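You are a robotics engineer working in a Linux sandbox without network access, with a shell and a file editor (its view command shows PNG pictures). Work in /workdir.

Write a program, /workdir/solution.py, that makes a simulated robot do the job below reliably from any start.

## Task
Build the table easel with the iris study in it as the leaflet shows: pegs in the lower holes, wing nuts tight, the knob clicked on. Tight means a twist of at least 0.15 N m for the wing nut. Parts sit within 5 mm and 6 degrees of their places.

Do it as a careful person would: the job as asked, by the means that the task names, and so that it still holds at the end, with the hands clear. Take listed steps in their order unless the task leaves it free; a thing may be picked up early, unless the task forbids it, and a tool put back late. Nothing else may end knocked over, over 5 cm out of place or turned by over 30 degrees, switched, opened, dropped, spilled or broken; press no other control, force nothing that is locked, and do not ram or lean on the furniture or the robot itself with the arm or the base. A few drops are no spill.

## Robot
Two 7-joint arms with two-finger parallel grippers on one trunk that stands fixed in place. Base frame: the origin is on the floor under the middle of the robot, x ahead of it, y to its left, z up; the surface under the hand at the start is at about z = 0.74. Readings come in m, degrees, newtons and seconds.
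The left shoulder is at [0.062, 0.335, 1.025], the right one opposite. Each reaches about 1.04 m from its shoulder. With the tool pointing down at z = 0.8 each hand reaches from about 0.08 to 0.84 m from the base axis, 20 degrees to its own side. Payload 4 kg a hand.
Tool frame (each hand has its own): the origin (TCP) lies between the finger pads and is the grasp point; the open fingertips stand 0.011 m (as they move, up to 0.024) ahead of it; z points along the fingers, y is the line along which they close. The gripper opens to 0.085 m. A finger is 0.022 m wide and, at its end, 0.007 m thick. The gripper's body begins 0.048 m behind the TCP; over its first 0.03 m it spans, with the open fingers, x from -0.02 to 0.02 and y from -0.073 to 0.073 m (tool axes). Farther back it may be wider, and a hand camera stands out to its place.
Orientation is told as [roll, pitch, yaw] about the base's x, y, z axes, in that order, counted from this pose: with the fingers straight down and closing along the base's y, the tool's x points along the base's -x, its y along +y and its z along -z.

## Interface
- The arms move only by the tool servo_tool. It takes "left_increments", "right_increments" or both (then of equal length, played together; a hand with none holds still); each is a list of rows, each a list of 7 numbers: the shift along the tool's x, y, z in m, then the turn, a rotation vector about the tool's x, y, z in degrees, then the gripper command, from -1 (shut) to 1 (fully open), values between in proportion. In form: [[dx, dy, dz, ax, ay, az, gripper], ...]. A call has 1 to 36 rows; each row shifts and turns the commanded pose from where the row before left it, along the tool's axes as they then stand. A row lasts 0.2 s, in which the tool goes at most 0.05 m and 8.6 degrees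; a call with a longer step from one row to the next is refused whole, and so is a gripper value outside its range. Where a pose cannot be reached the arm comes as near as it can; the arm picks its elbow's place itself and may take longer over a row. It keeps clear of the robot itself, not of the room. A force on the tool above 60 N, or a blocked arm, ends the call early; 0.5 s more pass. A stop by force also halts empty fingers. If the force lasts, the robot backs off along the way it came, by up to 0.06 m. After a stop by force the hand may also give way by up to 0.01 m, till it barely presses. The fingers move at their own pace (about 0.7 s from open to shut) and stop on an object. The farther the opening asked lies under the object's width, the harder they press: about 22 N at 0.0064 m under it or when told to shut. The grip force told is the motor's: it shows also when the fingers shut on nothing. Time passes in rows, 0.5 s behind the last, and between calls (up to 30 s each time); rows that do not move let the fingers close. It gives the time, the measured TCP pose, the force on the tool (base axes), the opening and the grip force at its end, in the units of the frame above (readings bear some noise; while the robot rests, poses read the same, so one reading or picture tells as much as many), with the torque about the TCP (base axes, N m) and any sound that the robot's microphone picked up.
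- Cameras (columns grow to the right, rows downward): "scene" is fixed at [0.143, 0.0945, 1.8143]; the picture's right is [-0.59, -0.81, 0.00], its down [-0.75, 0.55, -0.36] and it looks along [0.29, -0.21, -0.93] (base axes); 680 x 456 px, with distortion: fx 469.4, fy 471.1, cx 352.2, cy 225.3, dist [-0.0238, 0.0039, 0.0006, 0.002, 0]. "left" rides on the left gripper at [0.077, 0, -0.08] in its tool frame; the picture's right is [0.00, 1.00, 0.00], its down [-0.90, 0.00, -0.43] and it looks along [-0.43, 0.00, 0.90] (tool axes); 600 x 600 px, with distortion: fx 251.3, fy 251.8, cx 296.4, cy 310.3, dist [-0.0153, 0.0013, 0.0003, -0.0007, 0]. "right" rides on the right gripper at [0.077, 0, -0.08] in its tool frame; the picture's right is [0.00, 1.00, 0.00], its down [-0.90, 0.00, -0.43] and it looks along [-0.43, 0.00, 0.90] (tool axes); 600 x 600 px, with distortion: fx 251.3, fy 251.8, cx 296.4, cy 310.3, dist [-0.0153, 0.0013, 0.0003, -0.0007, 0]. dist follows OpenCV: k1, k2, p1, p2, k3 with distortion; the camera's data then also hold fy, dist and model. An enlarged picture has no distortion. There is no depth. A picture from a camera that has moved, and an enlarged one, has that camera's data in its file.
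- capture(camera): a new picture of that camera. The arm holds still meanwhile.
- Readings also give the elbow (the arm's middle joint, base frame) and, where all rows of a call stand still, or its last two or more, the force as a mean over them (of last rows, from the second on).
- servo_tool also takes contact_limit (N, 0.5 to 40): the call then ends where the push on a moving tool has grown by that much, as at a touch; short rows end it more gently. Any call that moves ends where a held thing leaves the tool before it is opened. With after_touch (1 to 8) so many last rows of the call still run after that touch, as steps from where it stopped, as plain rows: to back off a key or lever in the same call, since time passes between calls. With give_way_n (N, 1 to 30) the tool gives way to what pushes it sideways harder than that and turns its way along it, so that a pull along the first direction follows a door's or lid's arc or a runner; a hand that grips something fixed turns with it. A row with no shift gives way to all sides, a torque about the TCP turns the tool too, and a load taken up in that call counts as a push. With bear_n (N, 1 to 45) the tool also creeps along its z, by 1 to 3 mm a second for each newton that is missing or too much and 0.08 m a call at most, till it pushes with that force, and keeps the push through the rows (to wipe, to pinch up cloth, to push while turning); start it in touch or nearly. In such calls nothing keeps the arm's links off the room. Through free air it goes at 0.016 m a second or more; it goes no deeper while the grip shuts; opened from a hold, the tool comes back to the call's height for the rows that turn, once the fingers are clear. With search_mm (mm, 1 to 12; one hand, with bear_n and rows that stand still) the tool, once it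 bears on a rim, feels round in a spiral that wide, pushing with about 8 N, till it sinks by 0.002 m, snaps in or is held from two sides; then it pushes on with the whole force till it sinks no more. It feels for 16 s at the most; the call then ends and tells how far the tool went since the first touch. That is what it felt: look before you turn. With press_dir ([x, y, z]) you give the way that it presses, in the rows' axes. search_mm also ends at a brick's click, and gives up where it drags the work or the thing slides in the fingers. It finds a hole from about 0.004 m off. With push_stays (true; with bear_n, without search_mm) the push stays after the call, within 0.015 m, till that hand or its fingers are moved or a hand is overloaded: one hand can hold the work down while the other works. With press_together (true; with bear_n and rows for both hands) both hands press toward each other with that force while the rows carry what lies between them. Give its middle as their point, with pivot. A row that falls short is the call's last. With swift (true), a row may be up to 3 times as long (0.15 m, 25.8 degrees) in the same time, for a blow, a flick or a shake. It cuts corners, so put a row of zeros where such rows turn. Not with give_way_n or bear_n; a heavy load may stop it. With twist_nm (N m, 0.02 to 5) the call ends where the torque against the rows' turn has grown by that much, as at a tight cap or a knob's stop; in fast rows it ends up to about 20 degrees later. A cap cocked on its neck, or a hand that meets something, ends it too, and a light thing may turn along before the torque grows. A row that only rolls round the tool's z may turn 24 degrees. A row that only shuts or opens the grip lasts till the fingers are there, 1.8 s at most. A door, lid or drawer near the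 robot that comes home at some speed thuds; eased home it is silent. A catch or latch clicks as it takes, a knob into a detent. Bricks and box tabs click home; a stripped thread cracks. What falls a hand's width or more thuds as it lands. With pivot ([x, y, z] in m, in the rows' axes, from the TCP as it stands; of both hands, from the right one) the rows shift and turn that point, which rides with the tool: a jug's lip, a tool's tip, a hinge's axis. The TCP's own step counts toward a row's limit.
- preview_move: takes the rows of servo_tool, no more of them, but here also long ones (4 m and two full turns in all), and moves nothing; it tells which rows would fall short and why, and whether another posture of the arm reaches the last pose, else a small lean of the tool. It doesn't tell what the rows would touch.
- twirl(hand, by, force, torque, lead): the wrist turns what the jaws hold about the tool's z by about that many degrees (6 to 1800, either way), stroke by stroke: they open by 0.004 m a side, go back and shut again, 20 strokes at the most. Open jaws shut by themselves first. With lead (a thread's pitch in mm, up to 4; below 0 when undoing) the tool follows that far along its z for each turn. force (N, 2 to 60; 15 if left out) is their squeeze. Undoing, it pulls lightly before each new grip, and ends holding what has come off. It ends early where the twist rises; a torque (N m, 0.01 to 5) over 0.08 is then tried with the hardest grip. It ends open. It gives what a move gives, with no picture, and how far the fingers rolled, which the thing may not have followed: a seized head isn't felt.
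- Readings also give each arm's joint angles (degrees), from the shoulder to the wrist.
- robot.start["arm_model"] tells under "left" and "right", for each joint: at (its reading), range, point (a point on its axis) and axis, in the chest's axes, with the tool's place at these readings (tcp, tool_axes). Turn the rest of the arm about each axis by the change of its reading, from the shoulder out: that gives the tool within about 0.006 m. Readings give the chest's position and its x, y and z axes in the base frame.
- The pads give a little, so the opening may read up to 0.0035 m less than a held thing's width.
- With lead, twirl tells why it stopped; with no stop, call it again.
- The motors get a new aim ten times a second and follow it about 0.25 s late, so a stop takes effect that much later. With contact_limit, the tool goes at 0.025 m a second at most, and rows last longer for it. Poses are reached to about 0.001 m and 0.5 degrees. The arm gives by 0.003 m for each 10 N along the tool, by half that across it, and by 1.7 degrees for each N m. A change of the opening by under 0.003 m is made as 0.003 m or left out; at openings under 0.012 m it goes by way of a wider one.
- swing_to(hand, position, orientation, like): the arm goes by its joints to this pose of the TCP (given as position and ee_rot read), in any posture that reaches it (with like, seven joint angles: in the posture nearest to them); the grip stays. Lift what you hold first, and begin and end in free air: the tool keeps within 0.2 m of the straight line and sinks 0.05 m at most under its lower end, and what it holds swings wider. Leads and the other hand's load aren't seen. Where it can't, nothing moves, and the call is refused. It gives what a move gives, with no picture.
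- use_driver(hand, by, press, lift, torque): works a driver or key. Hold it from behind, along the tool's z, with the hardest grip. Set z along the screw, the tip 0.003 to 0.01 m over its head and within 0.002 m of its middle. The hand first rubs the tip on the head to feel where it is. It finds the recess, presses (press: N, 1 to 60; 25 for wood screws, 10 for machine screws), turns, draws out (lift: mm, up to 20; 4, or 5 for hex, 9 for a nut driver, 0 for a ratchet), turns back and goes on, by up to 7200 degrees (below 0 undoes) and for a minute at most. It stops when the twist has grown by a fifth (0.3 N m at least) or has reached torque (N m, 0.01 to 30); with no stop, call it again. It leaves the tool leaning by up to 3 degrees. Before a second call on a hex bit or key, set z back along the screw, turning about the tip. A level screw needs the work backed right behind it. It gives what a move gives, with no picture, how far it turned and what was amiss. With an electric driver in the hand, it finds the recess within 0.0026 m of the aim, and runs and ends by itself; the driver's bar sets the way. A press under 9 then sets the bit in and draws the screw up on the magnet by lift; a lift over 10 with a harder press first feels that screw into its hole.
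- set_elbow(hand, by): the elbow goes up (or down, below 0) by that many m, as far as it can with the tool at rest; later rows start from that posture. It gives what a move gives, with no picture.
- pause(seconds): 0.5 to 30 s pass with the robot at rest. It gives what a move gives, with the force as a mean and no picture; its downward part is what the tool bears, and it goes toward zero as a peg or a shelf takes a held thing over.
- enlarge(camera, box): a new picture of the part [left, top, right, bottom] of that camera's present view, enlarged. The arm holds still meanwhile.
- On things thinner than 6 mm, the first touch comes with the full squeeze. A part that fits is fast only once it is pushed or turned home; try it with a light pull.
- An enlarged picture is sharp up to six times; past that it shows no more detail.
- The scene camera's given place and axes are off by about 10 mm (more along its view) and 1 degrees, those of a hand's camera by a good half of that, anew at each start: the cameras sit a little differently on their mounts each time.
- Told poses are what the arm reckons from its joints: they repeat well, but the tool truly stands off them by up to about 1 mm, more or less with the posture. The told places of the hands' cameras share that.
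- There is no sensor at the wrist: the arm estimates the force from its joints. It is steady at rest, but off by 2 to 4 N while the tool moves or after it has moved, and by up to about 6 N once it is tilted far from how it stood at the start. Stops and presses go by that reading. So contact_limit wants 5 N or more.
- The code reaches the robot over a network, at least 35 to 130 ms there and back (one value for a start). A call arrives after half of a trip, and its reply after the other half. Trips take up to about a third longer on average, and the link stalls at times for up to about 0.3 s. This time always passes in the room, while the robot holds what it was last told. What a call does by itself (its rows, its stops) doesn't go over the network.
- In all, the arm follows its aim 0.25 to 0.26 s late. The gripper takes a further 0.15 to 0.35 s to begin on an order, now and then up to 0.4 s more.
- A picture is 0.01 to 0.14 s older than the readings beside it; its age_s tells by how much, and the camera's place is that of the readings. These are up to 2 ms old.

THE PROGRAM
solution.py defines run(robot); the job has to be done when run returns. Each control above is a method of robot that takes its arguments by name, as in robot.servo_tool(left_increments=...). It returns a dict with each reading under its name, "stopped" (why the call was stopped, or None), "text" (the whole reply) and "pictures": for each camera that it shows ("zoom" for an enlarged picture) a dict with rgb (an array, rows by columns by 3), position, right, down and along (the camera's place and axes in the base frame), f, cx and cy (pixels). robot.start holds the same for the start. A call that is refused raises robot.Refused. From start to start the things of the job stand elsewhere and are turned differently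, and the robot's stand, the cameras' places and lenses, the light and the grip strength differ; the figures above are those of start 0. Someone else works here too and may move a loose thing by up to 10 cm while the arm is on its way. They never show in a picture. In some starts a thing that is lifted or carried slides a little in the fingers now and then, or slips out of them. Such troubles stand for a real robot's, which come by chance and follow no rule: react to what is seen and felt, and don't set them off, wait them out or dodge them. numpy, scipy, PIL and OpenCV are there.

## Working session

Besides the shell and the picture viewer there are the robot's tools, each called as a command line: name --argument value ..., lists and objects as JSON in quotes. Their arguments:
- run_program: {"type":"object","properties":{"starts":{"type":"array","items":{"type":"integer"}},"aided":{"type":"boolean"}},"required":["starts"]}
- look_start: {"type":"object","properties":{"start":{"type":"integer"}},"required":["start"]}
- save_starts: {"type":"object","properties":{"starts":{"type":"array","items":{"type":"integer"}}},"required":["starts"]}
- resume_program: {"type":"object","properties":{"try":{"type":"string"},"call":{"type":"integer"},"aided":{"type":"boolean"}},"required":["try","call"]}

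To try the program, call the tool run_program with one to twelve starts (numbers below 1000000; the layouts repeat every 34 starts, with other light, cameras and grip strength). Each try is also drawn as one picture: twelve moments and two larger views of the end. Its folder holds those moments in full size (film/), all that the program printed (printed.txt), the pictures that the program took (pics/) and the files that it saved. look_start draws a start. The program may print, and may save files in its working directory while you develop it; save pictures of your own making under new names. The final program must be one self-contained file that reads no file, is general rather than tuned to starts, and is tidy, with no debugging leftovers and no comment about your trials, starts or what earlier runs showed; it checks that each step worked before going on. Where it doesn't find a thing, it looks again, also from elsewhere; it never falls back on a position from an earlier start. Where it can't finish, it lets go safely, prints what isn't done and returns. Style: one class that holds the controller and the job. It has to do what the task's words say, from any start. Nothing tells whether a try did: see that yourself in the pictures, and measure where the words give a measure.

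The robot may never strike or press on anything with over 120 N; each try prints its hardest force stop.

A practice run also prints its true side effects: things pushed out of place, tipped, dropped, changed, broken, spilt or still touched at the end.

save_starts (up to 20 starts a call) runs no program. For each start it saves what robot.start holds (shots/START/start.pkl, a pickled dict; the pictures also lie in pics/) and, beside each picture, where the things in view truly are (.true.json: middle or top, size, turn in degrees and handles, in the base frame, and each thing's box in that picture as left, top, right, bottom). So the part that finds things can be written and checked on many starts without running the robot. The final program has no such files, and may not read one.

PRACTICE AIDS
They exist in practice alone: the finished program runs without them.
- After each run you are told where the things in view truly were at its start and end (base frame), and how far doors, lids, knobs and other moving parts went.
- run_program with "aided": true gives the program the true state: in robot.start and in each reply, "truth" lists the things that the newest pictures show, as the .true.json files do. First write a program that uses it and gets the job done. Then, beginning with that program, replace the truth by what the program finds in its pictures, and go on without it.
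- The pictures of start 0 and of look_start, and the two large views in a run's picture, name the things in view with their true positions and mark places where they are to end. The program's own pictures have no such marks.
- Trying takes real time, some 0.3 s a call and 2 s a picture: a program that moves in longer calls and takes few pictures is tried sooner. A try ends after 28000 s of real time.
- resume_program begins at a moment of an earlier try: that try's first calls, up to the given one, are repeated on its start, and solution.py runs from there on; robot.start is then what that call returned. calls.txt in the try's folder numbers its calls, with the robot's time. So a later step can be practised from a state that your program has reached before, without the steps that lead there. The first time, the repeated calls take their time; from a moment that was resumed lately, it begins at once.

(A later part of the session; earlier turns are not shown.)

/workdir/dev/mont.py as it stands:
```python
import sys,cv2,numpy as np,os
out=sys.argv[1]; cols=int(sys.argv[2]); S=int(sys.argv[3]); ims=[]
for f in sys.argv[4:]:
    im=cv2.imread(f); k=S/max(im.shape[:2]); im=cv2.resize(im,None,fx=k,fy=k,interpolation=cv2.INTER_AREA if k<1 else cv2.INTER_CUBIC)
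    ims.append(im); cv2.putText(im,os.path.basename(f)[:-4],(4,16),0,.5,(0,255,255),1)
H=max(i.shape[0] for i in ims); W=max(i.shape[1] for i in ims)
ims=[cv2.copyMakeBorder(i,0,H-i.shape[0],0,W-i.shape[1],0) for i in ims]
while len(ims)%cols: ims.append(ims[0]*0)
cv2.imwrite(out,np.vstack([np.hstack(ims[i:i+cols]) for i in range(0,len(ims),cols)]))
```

```bash
cd /workdir; cat src/p_look.py src/q_calib.py dev/aid.py dev/lab.py dev/t1.py dev/load.py; cat /tmp/d.py
```

```text
    # ------------------------------------------------------------ measuring in pictures

    def picture(self, hand, points=None, margin=12):
        """A new view from a hand's camera (from the scene camera for no hand), enlarged round the points."""
        lens = hand.lens if hand else self.scene
        mount = hand.mount if hand else self.scene_mount
        lens.pose = (self.tool(hand) @ hand.camera if hand else lens.told) @ mount
        size = lens.size
        if points is not None:
            uv = np.clip(project(lens, points), 0, size - 1)
            share = float(np.clip(((np.ptp(uv, axis=0) + 2 * margin) / size).max(), 1 / 5, 1))
        if points is None or share > 0.9:
            view = make_view(self.call('capture', camera=lens.camera)['pictures'][lens.camera], lens.camera)
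        else:
            low = np.clip((uv.min(0) + uv.max(0) - share * size) / 2, 0, size * (1 - share))
            box = np.concatenate([low, low + share * size]).astype(int).tolist()
            view = make_view(self.call('enlarge', camera=lens.camera, box=box)['pictures']['zoom'], lens.camera)
        view.hand, view.pose = hand, view.told @ mount
        if hand:
            hand.pictures += 1
            hand.camera = between(hand.camera, inverse(self.tool(hand)) @ view.told, 1 / hand.pictures)
            view.tool = view.told @ inverse(hand.camera)
        for each in self.hands:
            boxes = hand_boxes(float(self.reading(each, 'opening')))
            view.blockers.append((boxes[:9] if each is hand else boxes, self.tool(each), 0.0))
            for link in link_boxes(each.arm, self.joints(each))[0] if each is not hand else ():
                view.blockers.append((np.stack([-link[4], link[4]], 1)[None], frame(link[:3].T, link[3]), 0.0))
        return view

    def adjust(self, views, groups, reach, shown=None, cover=None):
        """Fits groups of parts to the views; each group is (parts, pivot, spreads in mm and degrees).

        The result tells the new poses, and for each part how many samples were in sight and matched.
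        reach is how far off, in metres, the parts may appear at first.
        """
        parts = list({id(part): part for members, _, _ in groups for part in members}.values())
        spreads = np.array([spread for _, _, spread in groups], float) * ([MM] * 3 + [np.pi / 180] * 3)
        free, starts = spreads > 0, [view.pose for view in views]
        pivots = [(pivot, inverse(pivot)) for _, pivot, _ in groups]
        poses = {}

        def arrange(numbers):
            sixes = np.zeros(spreads.shape)
            sixes[free] = numbers
            poses.update({id(part): part.pose for part in parts})
            for (members, _, _), (pivot, back), six in zip(groups[::-1], pivots[::-1], sixes[::-1]):
                motion = pivot @ nudge(six) @ back
                poses.update({id(part): motion @ poses[id(part)] for part in members})
            return [(part, view, start, part.sort.form, poses[id(part)]) for view, start in zip(views, starts)
                    for part in shown or parts]

        def others(part, _):
            return [(each.sort.form.solids, poses.get(id(each), each.pose), -0.0004) for each in self.parts
                    if each is not part and each.pose is not None
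                    and np.linalg.norm(each.pose[:3, 3] - part.pose[:3, 3]) < 0.35]

        near = np.median([np.linalg.norm(apply(p.pose, p.sort.form.middle) - starts[0][:3, 3]) for p in shown or parts])
        widest = float(np.clip(reach * views[0].f / near, 3, 30))
        reaches = [r for r in (widest, widest / 2, widest / 4) if r > 3] + [3, 2]
        result = fit(arrange, spreads[free] if cover is None else cover + np.diag(spreads[free] ** 2), reaches, others)
        sights = arrange(result.numbers)
        result.poses = {key: rigid(pose) for key, pose in poses.items()}
        result.seen = {id(part): (0, 0.0) for part in parts}
        for (part, *_), (count, share) in zip(sights, result.support):
            before = result.seen[id(part)]
            result.seen[id(part)] = (before[0] + count, (before[0] * before[1] + count * share) / max(before[0] + count, 1))
        self.sketch(views, sights, others, result)
        return result

    def sketch(self, views, sights, others, result):
        pass

    def viewpoint(self, hands, point, distance, unlike=(), slants=(0, 20, 40)):
        """A hand, and a free pose and posture for it, that shows a point well from that far; None if there is none.

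        The tool is turned by 80 degrees at least from the poses in unlike.
        """
        best = Record(cost=np.inf)
        for hand in hands:
            sight = hand.camera[:3, :3] @ unit((0, -0.3, 1))
            tools, costs = [], []
            for slant, yaw in itertools.product(slants, range(0, 360, 30)):
                for side in range(0, 360, 45) if slant else (0,):
                    tool = turn((np.cos(np.radians(side)), np.sin(np.radians(side)), 0), slant) @ turn('z', yaw)
                    tool = tool @ frame(FINGERS_DOWN)
                    tool[:3, 3] = point - tool[:3, :3] @ (hand.camera[:3, 3] + sight * distance)
                    if all(apart(tool, pose)[1] >= 80 for pose in unlike):
                        tools.append(tool)
                        costs.append(slant / 25)
            if not tools:
                continue
            tools = np.array(tools)
            joints = postures(hand.arm, tools)
            cost = strain(hand.arm, joints) + np.abs(np.nan_to_num(joints) - self.joints(hand)).max(2) / 120
            boxes = placed(hand_boxes(WIDE_OPEN), tools)
            free = (clearance(boxes, self.obstacles(hand.load)) > 0.03) & (lowest(boxes) > self.height + 0.03)
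            cost += np.where(free, costs, np.inf)[:, None]
            i, k = np.unravel_index(cost.argmin(), cost.shape)
            if cost[i, k] < best.cost:
                best = Record(cost=cost[i, k], hand=hand, pose=tools[i], joints=joints[i, k])
        return best if np.isfinite(best.cost) else None

    def calibrate(self, views, reaches):
        """Fits together how the cameras sit on their mounts and where the loose parts lie."""
        parts = [part for part in self.parts if part.pose is not None]
        cameras = [hand for hand in (None, *self.hands) if any(view.hand is hand for view in views)]
        spreads = [s for hand in cameras for s in np.array([6, 6, 12, 10, 10, 10]) * (MM if hand else 2 * MM)]
        spreads += [s for view in views for s in ([0.0003] * 3 + [0.0006] * 3 if view.hand else [1e-6] * 6)]
        spreads += [0.02, 0.02, 0.03] + [0.003, 0.003, 0.05] * len(parts)
        middles = [apply(part.pose, part.sort.form.middle) for part in parts]
        mounts, poses = {}, {}

        def arrange(numbers):
            sixes, threes = np.split(numbers, [6 * (len(cameras) + len(views))])
            sixes, threes = sixes.reshape(-1, 6), threes.reshape(-1, 3)
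            common = about(np.mean(middles, 0), nudge((*threes[0, :2], 0, 0, 0, threes[0, 2])))
            for part, middle, (x, y, yaw) in zip(parts, middles, threes[1:]):
                poses[id(part)] = common @ about(middle, nudge((x, y, 0, 0, 0, yaw))) @ part.pose
            for hand, six in zip(cameras, sixes):
                mounts[id(hand)] = (hand.mount if hand else self.scene_mount) @ nudge(six)
            eyes = [view.told @ nudge(six) @ mounts[id(view.hand)] for view, six in zip(views, sixes[len(cameras):])]
            return [(part, views[i], eyes[i], part.sort.form, poses[id(part)]) for i, part in pairs]

        def others(part, _):
            return [(each.sort.form.solids, poses[id(each)], -0.0004) for each in parts
                    if each is not part and np.linalg.norm(each.pose[:3, 3] - part.pose[:3, 3]) < 0.25]

        pairs = [(i, part) for i, view in enumerate(views) for part in parts
                 if len(edge_samples(view, part.sort.form, part.pose).uv) > 12 and part.name not in ('peg', 'nut', 'knob')]
        result = fit(arrange, spreads, reaches, others)
        self.sketch(views, arrange(result.numbers), others, result)
        for part in parts:
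            part.pose = poses[id(part)]
        for hand in filter(None, cameras):
            hand.mount = mounts[id(hand)]
        self.scene_mount = mounts.get(id(None), self.scene_mount)
        for view in views:
            view.pose = view.told @ mounts[id(view.hand)]
        return result

# ---- dev aids
import json,pickle,time,os
TRUE_NAMES={'weighted easel sole':'sole','easel foot':'foot','easel upright':'upright','ledge peg':'peg','picture ledge':'ledge','top rail':'rail','easel mast':'mast','iris study':'study','picture clamp':'clamp','brush trough':'trough','wing nut':'nut','mast knob':'knob'}
def true_things(s):
    t={}
    for c in ('scene','left','right'):
        for k in json.load(open(f'/workdir/shots/{s}/pics/000_{c}.true.json'))['things']:
            t[(k['name'],tuple(k['centre']))]=k
    return list(t.values())
def true_pose(k):
    n=TRUE_NAMES[k['name']]; R=turn('z',k['yaw'])
    if k['tilt']>45: R=R@(turn('y',-90) if n=='mast' else turn('x',-90 if n=='upright' else 90))
    T=R.copy(); T[:3,3]=np.array(k['centre'])-R[:3,:3]@KINDS[n].form.middle
    T[2,3]+=.74+.006*(n=='study')-apply(T,corners(KINDS[n].form.bounds))[:,2].min()
    return n,T
def true_parts(s):
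    return [Record(name=n,sort=KINDS[n],pose=T,step=None) for n,T in map(true_pose,true_things(s))]
class FakeRobot:
    class Refused(Exception): pass
    def __init__(s,n): s.start=pickle.load(open(f'/workdir/shots/{n}/start.pkl','rb'))
def tdesc(T):
    return f"({T[0,3]:.3f},{T[1,3]:.3f},{T[2,3]:.3f}) tilt {np.degrees(np.arccos(np.clip(-T[2,2],-1,1))):.0f} dir {heading(T[:3,2]):.0f} camup {T[2,0]:.1f}"
def draw_fit(view,items,result=None,label=''):
    im=view.image[:,:,::-1].copy()
    for form,T,oth in items:
        s=edge_samples(view,form,T,oth,gap=5)
        if not len(s.uv): continue
        off,st=edge_matches(view,s,2); ok=((np.abs(off)<1.5)&(st>0)).any(1)
        for u,k in zip(s.uv,ok): cv2.circle(im,tuple(np.round(u*16).astype(int)),14,(0,255,0) if k else (255,0,255),-1,cv2.LINE_AA,4)
    cv2.putText(im,label,(4,im.shape[0]-6),0,.5,(0,255,255),1)
    return im
class _P(pickle.Pickler):
    def persistent_id(s,o):
        if type(o) is Record:
            for k,v in KINDS.items():
                if o is v: return ('kind',k)
                if o is v.form: return ('form',k)
            for i,v in enumerate(LEAFLET):
                if o is v: return ('step',i)
        if o is s.owner: return ('self',0)
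class _U(pickle.Unpickler):
    def persistent_load(s,p): return {'kind':lambda k:KINDS[k],'form':lambda k:KINDS[k].form,'step':lambda i:LEAFLET[i],'self':lambda _:s.owner}[p[0]](p[1])
def dump_state(owner,f,extra=None):
    d={k:v for k,v in vars(owner).items() if k not in('robot','reply')}; d['reply']={k:v for k,v in owner.reply.items() if k not in('pictures','truth')}
    for v in [d.get('scene')]+[h.lens for h in d['hands']]:
        if hasattr(v,'slopes'): del v.slopes
    with open(f,'wb') as o: p=_P(o); p.owner=owner; p.dump((d,extra))
def load_state(owner,f):
    with open(f,'rb') as o: u=_U(o); u.owner=owner; d,extra=u.load()
    vars(owner).update(d); return extra

class Lab(EaselBuilder):
    count=0; calls=0
    def __init__(s,robot,n=0):
        if 'arm_model' not in robot.start or len(robot.start.get('pictures',{}))<3:
            super().__init__(FakeRobot(n)); s.robot=robot; s.reply=robot.start
            print('resumed keys',[k for k in robot.start if not k.startswith(('left','right'))])
        else: super().__init__(robot)
    def call(s,control,**a):
        s.calls+=1; return super().call(control,**a)
    def log(s,*a):
        np.set_printoptions(suppress=True,linewidth=200)
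        print(f"[{s.reply['time']:.0f}]",*[np.round(x,2) if isinstance(x,(np.ndarray,float)) else x for x in a])
    def sketch(s,views,sights,others,result):
        for v in views:
            s.count+=1
            cv2.imwrite(f'fit{s.count:03d}.png',draw_fit(v,[(f,T,others(p,v)) for p,vv,_,f,T in sights if vv is v],label=f't={s.reply["time"]:.0f} n={result.count} {result.share:.2f}'))
    def adjust(s,views,groups,reach,shown=None,cover=None):
        if s.dumping: dump_state(s,f'adj{s.count+1:03d}.pkl',(views,groups,reach,shown,cover))
        return super().adjust(views,groups,reach,shown,cover)
    dumping=True; last=None
    def travel(s,h,pose,joints):
        s.last=(h,pose,joints); super().travel(h,pose,joints)
    def setup0(s):
        s.parts=true_parts(0)
        s.table=Record(pose=shift(.235,.235,.74),depth=.7)
        s.fixtures['leaflet']=placed(block((720,900),(-540,-70),(740,1040))[None],np.eye(4))[0]
        s.fixtures['wall']=placed(block((935,1200),3000,(0,2000))[None],np.eye(4))[0]
        st=[p for p in s.parts if p.name=='study'][0]
        s.fixtures['stand']=placed(block(72,52,(-6,13))[None],st.pose)[0]
        s.site=s.parts[0].pose.copy(); s.parts[0].step=LEAFLET[0]; s.built[0]=s.parts[0]
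    def save(s,m=None):
        if m: m=Record(**{**vars(m),'hand':int(m.hand is s.hands[1]),'sym':s.sym,'step':[i for i,x in enumerate(LEAFLET) if x is m.step][0]})
        pickle.dump(dict(parts=[(p.name,p.pose,None if p.step is None else [i for i,x in enumerate(LEAFLET) if x is p.step][0]) for p in s.parts],site=s.site,
            hands=[(h.aim,h.opening,None if h.load is None else [i for i,p in enumerate(s.parts) if p is h.load][0],h.hold,h.mount,getattr(h,'width',0),h.camera,h.lens) for h in s.hands],scene=s.scene,m=m,new=[(h.doubt,h.pictures) for h in s.hands],fixtures=s.fixtures,table=s.table),open(f'state{s.calls}.pkl','wb')); s.log('saved',s.calls)
    def restore(s,f):
        import glob; d=pickle.load(open(glob.glob(f'/workdir/runs/{f[0]:03d}_*/state{f[1]}.pkl')[0],'rb')); s.calls=f[1]
        s.parts=[Record(name=n,sort=KINDS[n],pose=T,step=None if i is None else LEAFLET[i]) for n,T,i in d['parts']]
        s.built={i:p for p,(_,_,i) in zip(s.parts,d['parts']) if i is not None}
        s.site,s.fixtures,s.table,s.m=d['site'],d['fixtures'],d['table'],d['m']
        if s.m: s.m.hand=s.hands[s.m.hand]; s.sym=s.m.sym; s.m.step=LEAFLET[s.m.step]
        for h,x in zip(s.hands,d['hands']):
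            h.aim,h.opening,i,h.hold,h.mount,h.width,h.camera,h.lens=x; h.load=None if i is None else s.parts[i]
            if 'new' in d: h.doubt,h.pictures=d['new'][h is s.hands[1]]
            else: h.mount=inverse(h.camera)@h.mount@h.camera
    def state(s,h,tag=''):
        r=s.reply; extra=r['text'].split('\n')
        s.log(tag,'pos',s.tool(h)[:3,3]*1e3,'F',s.reading(h,'force'),'T',s.reading(h,'wrist_torque'),'open',float(s.reading(h,'opening'))*1e3,float(s.reading(h,'gripper_force')),[l.replace("the commanded pose now lies on the row's line, as far along as the tool got",'').replace('the force on the tool changed by as much as was asked','touch')[:330] for l in extra if not l.startswith(('left_','right_','chest','time','left joints','right joints'))])
    def truth(s,*names):
        r=s.call('capture',camera='scene')
        for k in r.get('truth',[]):
            if TRUE_NAMES.get(k['name']) in names: s.log('  true',{a:b for a,b in k.items() if a not in('box','size')})
    def park(s,h):
        T=pose_from_reading([.33,.42 if h.name=='left' else -.47,1.12],[0,0,60 if h.name=='left' else -70])
        Q=postures(h.arm,T[None])[0]; c=strain(h.arm,Q)+np.abs(np.nan_to_num(Q)-s.joints(h)).max(1)/200
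        if apart(s.tool(h),T)[0]>.01: s.travel(h,T,Q[c.argmin()])
    def pick(s,part,m):
        h=m.hand; s.park(s.other(h)); h.opening=WIDE_OPEN
        if clearance(placed(hand_boxes(WIDE_OPEN),moved(part.pose@m.tool,LIFT*UP)),s.obstacles(part))[0]<.02: h.opening=min(m.width+FINGER_ROOM,WIDE_OPEN)
        s.travel(h,moved(part.pose@m.tool,LIFT*UP),m.pick)
        v=s.picture(h,apply(part.pose,corners(part.sort.form.bounds)),25)
        r=s.adjust([v],[([part],shift(*apply(part.pose,part.sort.form.middle)),(5,5,.3,0,0,4))],.005)
        s.log('look',part.name,r.numbers*1e3,r.count,r.share); part.pose=r.poses[id(part)]
        T=part.pose@m.tool; h.opening=min(m.width+FINGER_ROOM,WIDE_OPEN)
        s.follow(h,straight(h.aim,moved(T,.05*UP))+straight(moved(T,.05*UP),moved(T,.025*UP),.008))
        st=s.go(h,T,.005,contact_limit=8)
        s.set_jaws(h,0); s.state(h,'grip')
        h.load,h.width,h.hold=part,m.width,inverse(s.tool(h))@part.pose; h.hold[1,3]=inverse(m.tool)[1,3]
        s.follow(h,straight(h.aim,moved(h.aim,.01*UP),.005)+straight(moved(h.aim,.01*UP),moved(h.aim,LIFT*UP),.02)); s.state(h,'lifted')
    def let_go(s,h,exit):
        part=h.load; part.pose=s.tool(h)@h.hold; h.load=None
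        s.set_jaws(h,h.width+FINGER_ROOM); s.go(h,moved(h.aim,exit),.015)
    def lay(s,m):
        h=m.hand; T=m.goal@inverse(h.hold)
        s.travel(h,moved(T,LIFT*UP),m.place); s.go(h,moved(T,.008*UP),.02); s.go(h,T,.004,contact_limit=6); s.state(h,'laid')
        s.let_go(h,m.exit)
    def target(s,step):
        goals=[s.built[n].pose@inverse(LEAFLET[n].seat) for n,_ in step.mates]
        if len(goals)==1: return goals[0]
        pts=[apply(g,p) for g,(_,p) in zip(goals,step.mates)]
        T=turn('z',heading(pts[1]-pts[0])); T[:3,3]=np.mean(pts,0)-T[:3,:3]@np.mean([p for _,p in step.mates],0)
        return T
    PLAY={'foot':(.35,.35,.05,0,0,.5),'upright':(.5,.5,.1,.4,.4,1.5),'peg':(1,1,1,0,0,0),'trough':(.7,.7,.2,0,0,.4),'ledge':(1,1,.5,.7,.4,.5),'rail':(1.5,1.5,.2,.3,.2,.6),
          'nut':(1,1,.5,0,0,5),'mast':(.5,.5,.1,.3,.3,2),'study':(3,.6,.5,1,.3,.6),'clamp':(1.5,1.5,1,1,1,1.5),'knob':(1.5,1.5,1,0,0,0)}
    cover=None
    def level(s,keep=.5):
        flat=frame(turn('z',heading(s.site[:3,0]))[:3,:3],(*s.site[:2,3],s.height))
        for n,p in s.built.items():
            rel=inverse(s.site)@p.pose; nom=LEAFLET[n].seat
            rel=min(rel@p.sort.alike,key=lambda T:apart(T,nom)[1])
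            p.pose=flat@(between(nom,rel,keep) if p.name!='nut' else rel)
        s.site=flat; s.cover=None
    def measure(s,h,step,reach=.003,shake=.15):
        part=h.load; tool=s.tool(h); part.pose=tool@h.hold
        pts=np.concatenate([apply(s.site,p+corners(block(60,60,60))) for _,p in step.mates]+[apply(part.pose,corners(part.sort.form.bounds))]*(step.name not in('upright','mast','study')))
        v=s.picture(h,pts); tool=v.tool; part.pose=tool@h.hold
        groups=[([part],tool,(1.5,.4,1.5,.4,2,.4)),(list(s.built.values()),s.site,(1.5,1.5,.8,.15,.15,.6))]
        groups+=[([p],p.pose@shift(0,0,.02*(p.name in('upright','mast'))),s.PLAY[p.name]) for p in s.built.values() if p.name!='sole']
        if s.cover is not None: groups=[(a,b,np.array(c)*shake) for a,b,c in groups]
        t=time.process_time(); r=s.adjust([v],groups,reach,cover=s.cover); s.cover=r.cover
        for p in [part,*s.built.values()]: p.pose=r.poses[id(p)]
        s.site=s.built[0].pose; h.hold=inverse(tool)@part.pose
        s.log('measure',part.name,r.numbers[:12]*1e3,[(p.name[:3],r.seen[id(p)][0],round(r.seen[id(p)][1],2)) for p in [part,*s.built.values()] if r.seen[id(p)][0]],'cpu',time.process_time()-t)
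        s.log('   mates',[np.round(apply(inverse(part.pose@inverse(s.sym)@inverse(step.seat))@s.built[n].pose@inverse(LEAFLET[n].seat),p)/MM-p/MM,2).tolist() for n,p in step.mates])
    def hover(s,m,part):
        h,step=m.hand,m.step; s.sym=rigid(inverse(s.site@step.seat)@m.goal)
        T=m.goal@inverse(h.hold)
        s.travel(h,moved(T,s.site[:3,:3]@step.leads[-1]),m.place)
        if len(step.leads)>1: s.go(h,moved(T,s.site[:3,:3]@step.leads[0]),.01)
        s.level(); s.measure(h,step); a=s.at(h,step,1)
        if step.name in('rail',):
            sx=np.sign((s.tool(h)[:3,0]@s.site[:3,0]))
            for off in ((-sx*140,-60,0),(0,60,0)): s.go(h,moved(a,s.site[:3,:3]@np.array(off)*MM),.03); s.measure(h,step)
            a=s.at(h,step,1)
        s.go(h,a)
    def at(s,h,step,share,extra=0):
        return s.target(step)@shift(*(step.leads[0]*share-unit(step.leads[0])*extra))@step.seat@s.sym@inverse(h.hold)
    def left(s,h,step):
        return (inverse(s.target(step)@step.seat@s.sym)@s.tool(h)@h.hold)[:3,3]*1e3
    def seated(s,n,m):
        p=m.hand.load; s.let_go(m.hand,m.exit); p.step=LEAFLET[n]; s.built[n]=p
    def choose(s,n):
        step=LEAFLET[n]
        return min([p for p in s.parts if p.name==step.name and p.step is None],key=lambda p:np.linalg.norm((p.pose-s.site@step.seat)[:3,3]))
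    def fetch(s,n):
        p=s.choose(n)
        for i in range(3):
            m=s.next_move(p,LEAFLET[n]); s.log(p.name,m.hand.name,'seat' if m.step else 'stage',m.cost,m.width,m.tool[:3,3]*1e3,tdesc(p.pose@m.tool),'|',tdesc(m.goal@m.tool))
            s.pick(p,m)
            if m.step: break
            s.lay(m)
        s.hover(m,p); return m
    def clear(s,p,n):
        fixed=s.obstacles(p); ev=np.arange(len(grasps_of(p.sort).cost))
        later=np.concatenate([fixed]+[placed(KINDS[x.name].form.hull,s.site@x.seat)[0] for x in LEAFLET[:n]])
        m=s.staging(p,LEAFLET[n],[s.all_options(h,p.sort,p.pose,ev,fixed) for h in s.hands],fixed,later)
        s.log('clear',p.name,m.hand.name,m.cost,m.width,tdesc(p.pose@m.tool),'|',tdesc(m.goal@m.tool))
        s.pick(p,m); s.lay(m)
    def calib0(s):
        for h in s.hands:
            s.park(s.other(h)); views=[]; poses=[]
            for slants in ((0,),(0,20),(40,)):
                w=s.viewpoint([h],np.array([.48,-.08,.75]),.31,poses,slants)
                s.travel(h,w.pose,w.joints); poses.append(w.pose)
                views.append(s.picture(h,on_plane(Record(**{**vars(h.lens),'pose':w.pose@h.camera}),[[120,50],[480,410]],.74),0))
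            r=s.calibrate(views,[24,16,10,6,4,3,2]); s.log('calib',h.name,r.numbers[:6]*1e3,r.error[:6]*1e3,r.share)
    def insert(s,m,limit=6,extra=.001,tries=10,done=1.5,play=.5):
        h,step=m.hand,m.step; out=s.site[:3,:3]@unit(step.leads[0]); L=np.linalg.norm(step.leads[0])
        side=np.array([s.site[:3,0],np.cross(out,s.site[:3,0])])
        grid=np.stack(np.meshgrid(*[np.arange(-2.5,2.51,.1)]*2,indexing='ij'),-1)
        belief=(1+(grid**2).sum(2)/.5**2/3)**-2.5
        errs=[]
        for k in range(tries):
            s.measure(h,step)
            chance=ndimage.gaussian_filter(ndimage.uniform_filter(belief,int(20*play)|1),2.5)
            d=grid.reshape(-1,2)[chance.argmax()]
            seat=s.at(h,step,0); gap=(s.tool(h)-seat)[:3,3]@out; aim=moved(seat,d@side*MM)
            s.log('  off',s.left(h,step),'d',d)
            for i in range(1 if k else 2):
                s.follow(h,[moved(aim,out*(gap+.005))]*2+[moved(aim,out*(gap+.002)),moved(aim,out*(gap-.001))])
                errs.append(side@(s.tool(h)-aim)[:3,3])
            s.follow(h,[moved(aim,out*(gap+.003))]*2)
            st=s.go(h,moved(aim,-out*extra),.005,contact_limit=limit); s.state(h,'pushed')
            gap=(s.tool(h)-seat)[:3,3]@out; at=side@(s.tool(h)-seat)[:3,3]/MM; s.log('  left',at,gap*1e3,np.array(errs[-3:]).ravel()*1e3)
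            if gap*1e3<done: return True
            belief*=1-.85/(1+np.exp((np.abs(grid-at).max(2)-play)/.1))
            s.go(h,moved(h.aim,.005*out))
        return False
    def after(s,h,n):
        p=s.built[n]; v=s.picture(h)
        r=s.adjust([v],[([p],p.pose,(1,1,1,1,1,1)),(list(s.built.values()),s.site,(2,2,.4,0,0,1))],.003)
        for q in s.built.values(): q.pose=r.poses[id(q)]
        s.site=s.built[0].pose
        d=inverse(s.site@LEAFLET[n].seat)@p.pose
        s.log('after',p.name,d[:3,3]*1e3,np.degrees(rotation_vector(d[:3,:3])),r.seen[id(p)])
    def exact(s,h,T,n=3):
        for i in range(n):
            s.go(h,T,.004); e=s.tool(h)[:3,3]-T[:3,3]
            if np.linalg.norm(e[:2])<.00025: break
            h.aim=moved(h.aim,.7*e)
        s.log('exact',i,e*1e3)
    def search(s,m,mm=2,force=10,rows=3,down=-UP,**k):
        h=m.hand; t0=s.reply['time']
        st=s.follow(h,[h.aim]*rows,bear_n=force,search_mm=mm,press_dir=(h.aim[:3,:3].T@down).round(4).tolist(),**k)
        s.state(h,'search'); s.log('  left',s.left(h,m.step),'took',s.reply['time']-t0); return st
    def push(s,m,extra=.001,limit=6,pace=.004):
        h,step=m.hand,m.step
        st=s.go(h,s.at(h,step,0,extra),pace,contact_limit=limit); s.state(h,'pushed'); s.log('  left',s.left(h,step)); return st

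def run(robot):
    s=Lab(robot); s.restore((36,489)); s.dumping=False
    try: body(s)
    except Exception:
        dump_state(s,'crash.pkl',s.last); raise
def see(s,h,p,tag,yaw=5):
    v=s.picture(h,apply(p.pose,corners(block(70,70,(-20,30)))))
    r=s.adjust([v],[([p],p.pose,(.5,.5,1.5,1,1,yaw)),(list(s.built.values()),s.site,(1.5,1.5,.5,.1,.1,.5))],.003)
    for q in s.built.values(): q.pose=r.poses[id(q)]
    s.site=s.built[0].pose
    d=inverse(s.built[9].pose)@p.pose
    s.log(tag,d[:3,3]*1e3,'yaw',heading(p.pose[:3,0]),'tilt',np.degrees(np.arccos(p.pose[2,2])),r.seen[id(p)],'site',s.site[:3,3]*1e3,heading(s.site[:3,0]))
def roll(s,h,by,pace=24,**o):
    n=int(np.ceil(abs(by)/pace)); g=2*h.opening/WIDE_OPEN-1
    r=s.call('servo_tool',**{f'{h.name}_increments':[[0,0,0,0,0,by/n,g]]*n},**o)
    h.aim=h.aim@turn('z',by) if not r['stopped'] else s.tool(h)
    if by>0: s.state(h,f'roll {by} {heading(s.tool(h)[:3,0]):.0f}')
    return r['stopped']
def body(s):
    m=s.m; h=m.hand; p=h.load
    s.push(m,extra=.002); s.seated(15,m)
    s.set_jaws(h,0); T=h.aim.copy(); T[:3,3]=p.pose[:3,3]+UP*(.016+.0243+.004)
    s.go(h,T,.02); s.go(h,moved(T,-.008*UP),.004,contact_limit=5); s.state(h,'touch')
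    for i in range(14):
        st=s.follow(h,[moved(h.aim,-.0015*UP)]*3); s.state(h,'step'); s.truth('knob')
        if s.reading(h,'force')[2]>36: break
    print(s.reply['text'][-300:])
    s.go(h,moved(h.aim,.06*UP)); s.state(h,'back')
    s.truth('knob','clamp','mast')
import sys,pickle,time,glob,json
sys.path.insert(0,'/workdir/dev')
_src=''.join(open(f).read() for f in sorted(glob.glob('/workdir/src/[a-z]_*.py')))
open('/tmp/all.py','w').write(_src)
exec(compile(_src,'/tmp/all.py','exec'))
exec(open('/workdir/dev/aid.py').read())
np.set_printoptions(precision=4,suppress=True,linewidth=160)
exec(open('/workdir/dev/load.py').read())
ims=[]
for n in range(0,36):
    s=EaselBuilder(FakeRobot(n)); v=s.scene; t=time.time()
    for each in s.hands:
        v.blockers.append((hand_boxes(.085),s.tool(each),-.015))
        for link in link_boxes(each.arm, s.joints(each))[0]:
            v.blockers.append((np.stack([-link[4], link[4]], 1)[None], frame(link[:3].T, link[3]), -.015))
    v.blockers.append((CHEST[None],np.eye(4),-.015))
    c=on_plane(v,v.centre,.74)
    Q=table_top(v,c); t1=time.time()
    tones=np.where(silhouette(v,v.blockers),np.nan,tone_map(v,'paper'))
    pl=best_places(v,tones,board_outline(),plane_grid(c,.6,.015).reshape(-1,3),np.arange(-180,0,3.),2)
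    P=pl[0][0]
    im=v.image[:,:,::-1].copy(); im[silhouette(v,v.blockers)]//=2
    cv2.polylines(im,[project(v,Q).astype(np.int32)],True,(0,255,0),2)
    cv2.polylines(im,[project(v,apply(P@BOARD_LEAN,corners(BOARD.bounds)[[0,4,5,1]])).astype(np.int32)],True,(255,0,255),2)
    cv2.putText(im,str(n),(4,30),0,1,(255,255,255),2)
    print(n,np.linalg.norm(Q[1]-Q[0]).round(3),np.linalg.norm(Q[2]-Q[1]).round(3),round(heading(Q[1]-Q[0])),P[:2,3],round(heading(P[:3,0])),[round(x[1],2) for x in pl],round(t1-t,2),round(time.time()-t1,2))
    ims.append(cv2.resize(im,None,fx=.48,fy=.48,interpolation=cv2.INTER_AREA))
cv2.imwrite('/tmp/m.png',np.vstack([np.hstack(ims[i:i+6]) for i in range(0,36,6)]))
```

```bash
cd /workdir; python3 /tmp/d.py; python3 dev/mont.py /tmp/m2.png 3 680 shots/0/pics/000_scene.png shots/1/pics/000_scene.png shots/2/pics/000_scene.png shots/17/pics/000_scene.png shots/18/pics/000_scene.png shots/33/pics/000_scene.png; cat shots/2/pics/000_scene.true.json | head -60
```

```text
0 1.495 1.235 89 [ 0.7319 -0.1936] -99 [0.4, 0.4] 0.08 0.3
1 0.875 1.27 39 [ 0.9147 -0.0783] -48 [0.78, 0.75] 0.08 0.25
2 1.06 0.97 45 [ 0.9262 -0.0479] -46 [0.86, 0.84] 0.07 0.25
3 1.625 1.165 83 [0.9011 0.0002] -60 [0.83, 0.82] 0.07 0.25
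4 0.95 1.05 44 [0.8696 0.0418] -48 [0.86, 0.81] 0.07 0.25
5 1.61 1.18 81 [ 0.8963 -0.0002] -48 [0.94, 0.91] 0.08 0.26
6 1.095 1.245 5 [ 0.8763 -0.0366] -45 [0.99, 0.91] 0.07 0.25
7 1.07 1.065 29 [ 0.9099 -0.0339] -42 [0.93, 0.85] 0.07 0.24
8 0.88 1.21 44 [0.9581 0.081 ] -44 [0.71, 0.7] 0.07 0.25
9 0.705 1.33 46 [1.0284 0.0241] -56 [0.69, 0.67] 0.07 0.25
10 1.13 1.035 64 [0.8382 0.1073] -45 [0.69, 0.65] 0.07 0.25
11 1.305 1.29 72 [0.996  0.0082] -36 [0.97, 0.96] 0.07 0.24
12 1.245 0.975 65 [0.9043 0.034 ] -48 [0.98, 0.95] 0.07 0.24
13 0.765 1.365 48 [ 0.9343 -0.0008] -54 [0.6, 0.6] 0.08 0.25
14 1.1 1.135 52 [ 0.9987 -0.0995] -39 [0.94, 0.92] 0.08 0.25
15 1.31 1.09 69 [0.823  0.1517] -42 [0.99, 0.94] 0.08 0.24
16 1.45 1.165 79 [0.9798 0.0133] -54 [0.93, 0.89] 0.08 0.25
17 1.3 0.945 1 [ 0.675  -0.3624] -81 [0.94, 0.93] 0.08 0.25
18 0.87 1.84 7 [0.8629 0.1288] -51 [0.82, 0.82] 0.08 0.25
19 0.725 1.335 46 [ 0.9973 -0.1153] -42 [0.67, 0.64] 0.08 0.25
20 1.21 1.705 0 [0.9401 0.0918] -48 [0.74, 0.72] 0.08 0.25
21 1.23 1.68 0 [ 0.9402 -0.0683] -53 [0.92, 0.87] 0.08 0.25
22 0.92 1.31 46 [ 0.911 -0.026] -48 [0.89, 0.78] 0.07 0.25
23 0.86 1.045 50 [0.9062 0.0085] -44 [0.69, 0.64] 0.07 0.25
24 0.85 1.065 45 [ 0.9376 -0.0193] -39 [0.67, 0.67] 0.07 0.26
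25 1.475 0.885 89 [0.8927 0.0278] -42 [0.99, 0.97] 0.07 0.25
26 1.265 0.945 60 [ 0.9302 -0.0558] -48 [0.93, 0.84] 0.07 0.25
27 0.79 1.145 47 [ 0.9317 -0.058 ] -60 [0.82, 0.82] 0.07 0.25
28 1.12 1.03 44 [0.8787 0.0422] -45 [0.96, 0.94] 0.07 0.25
29 0.765 1.34 45 [0.8947 0.0712] -48 [0.94, 0.93] 0.07 0.24
30 1.1 1.28 59 [0.9804 0.139 ] -51 [0.69, 0.58] 0.07 0.24
31 0.88 1.075 47 [0.9254 0.0394] -45 [0.8, 0.79] 0.07 0.25
32 0.785 0.85 2 [ 0.7197 -0.2863] -88 [0.37, 0.35] 0.07 0.25
33 1.14 1.565 0 [ 0.9426 -0.0161] -36 [0.9, 0.89] 0.07 0.24
34 1.235 0.94 9 [ 0.7105 -0.2505] -95 [0.55, 0.52] 0.07 0.25
35 0.96 1.02 46 [ 0.9284 -0.0602] -44 [0.8, 0.77] 0.07 0.25
{"time_s": 0.0, "things": [{"name": "weighted easel sole", "centre": [0.712, -0.092, 0.754], "size": [0.21, 0.05, 0.028], "yaw": -121.0, "tilt": 0, "foot_top_z": [0.74, 0.768], "box": [367, 181, 449, 282]}, {"name": "easel foot", "centre": [0.528, 0.019, 0.766], "size": [0.03, 0.16, 0.052], "yaw": -47.0, "tilt": 0, "foot_top_z": [0.74, 0.792], "box": [285, 142, 356, 202]}, {"name": "easel upright", "centre": [0.504, 0.063, 0.749], "size": [0.018, 0.018, 0.201], "yaw": -45.0, "tilt": 90, "foot_top_z": [0.74, 0.758], "box": [271, 122, 349, 186]}, {"name": "ledge peg", "centre": [0.53, -0.042, 0.747], "size": [0.014, 0.014, 0.037], "yaw": -52.0, "tilt": 90, "foot_top_z": [0.738, 0.755], "box": [310, 195, 327, 209]}, {"name": "easel foot", "centre": [0.773, -0.174, 0.766], "size": [0.03, 0.16, 0.052], "yaw": -38.0, "tilt": 0, "foot_top_z": [0.74, 0.792], "box": [403, 239, 469, 311]}, {"name": "easel upright", "centre": [0.829, -0.239, 0.749], "size": [0.018, 0.018, 0.201], "yaw": -57.0, "tilt": 90, "foot_top_z": [0.74, 0.758], "box": [416, 284, 509, 340]}, {"name": "ledge peg", "centre": [0.617, -0.213, 0.747], "size": [0.014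, 0.014, 0.037], "yaw": -57.0, "tilt": 90, "foot_top_z": [0.738, 0.755], "box": [345, 282, 364, 295]}, {"name": "picture ledge", "centre": [0.94, -0.314, 0.748], "size": [0.19, 0.058, 0.016], "yaw": -177.0, "tilt": 0, "foot_top_z": [0.74, 0.756], "box": [471, 338, 576, 373]}, {"name": "top rail", "centre": [0.711, -0.378, 0.746], "size": [0.176, 0.029, 0.012], "yaw": -39.0, "tilt": 0, "foot_top_z": [0.74, 0.752], "box": [359, 341, 439, 421]}, {"name": "easel mast", "centre": [0.417, 0.027, 0.752], "size": [0.024, 0.01, 0.257], "yaw": -134.0, "tilt": 90, "foot_top_z": [0.74, 0.764], "box": [220, 125, 316, 204]}, {"name": "iris study", "centre": [0.68, 0.068, 0.819], "size": [0.1, 0.012, 0.147], "yaw": -29.0, "tilt": 0, "foot_top_z": [0.746, 0.893], "box": [374, 108, 427, 171]}, {"name": "picture clamp", "centre": [0.599, -0.001, 0.749], "size": [0.052, 0.047, 0.018], "yaw": -50.0, "tilt": 0, "foot_top_z": [0.74, 0.758], "box": [338, 167, 371, 201]}, {"name": "brush trough", "centre": [0.427, 0.101, 0.748], "size": [0.176, 0.034, 0.016], "yaw": 46.0, "tilt": 0, "foot_top_z": [0.74, 0.756], "box": [238, 101, 314, 166]}, {"name": "wing nut", "centre": [0.575, -0.155, 0.746], "size": [0.034, 0.013, 0.018], "yaw": 149.0, "tilt": 90, "foot_top_z": [0.74, 0.753], "box": [330, 249, 345, 263]}, {"name": "wing nut", "centre": [0.862, -0.07, 0.746], "size": [0.034, 0.013, 0.018], "yaw": 133.0, "tilt": 90, "foot_top_z": [0.74, 0.753], "box": [477, 218, 491, 233]}, {"name": "mast knob", "centre": [0.529, -0.242, 0.748], "size": [0.022, 0.022, 0.016], "yaw": -17.0, "tilt": 0, "foot_top_z": [0.74, 0.756], "box": [302, 293, 314, 306]}]}
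```

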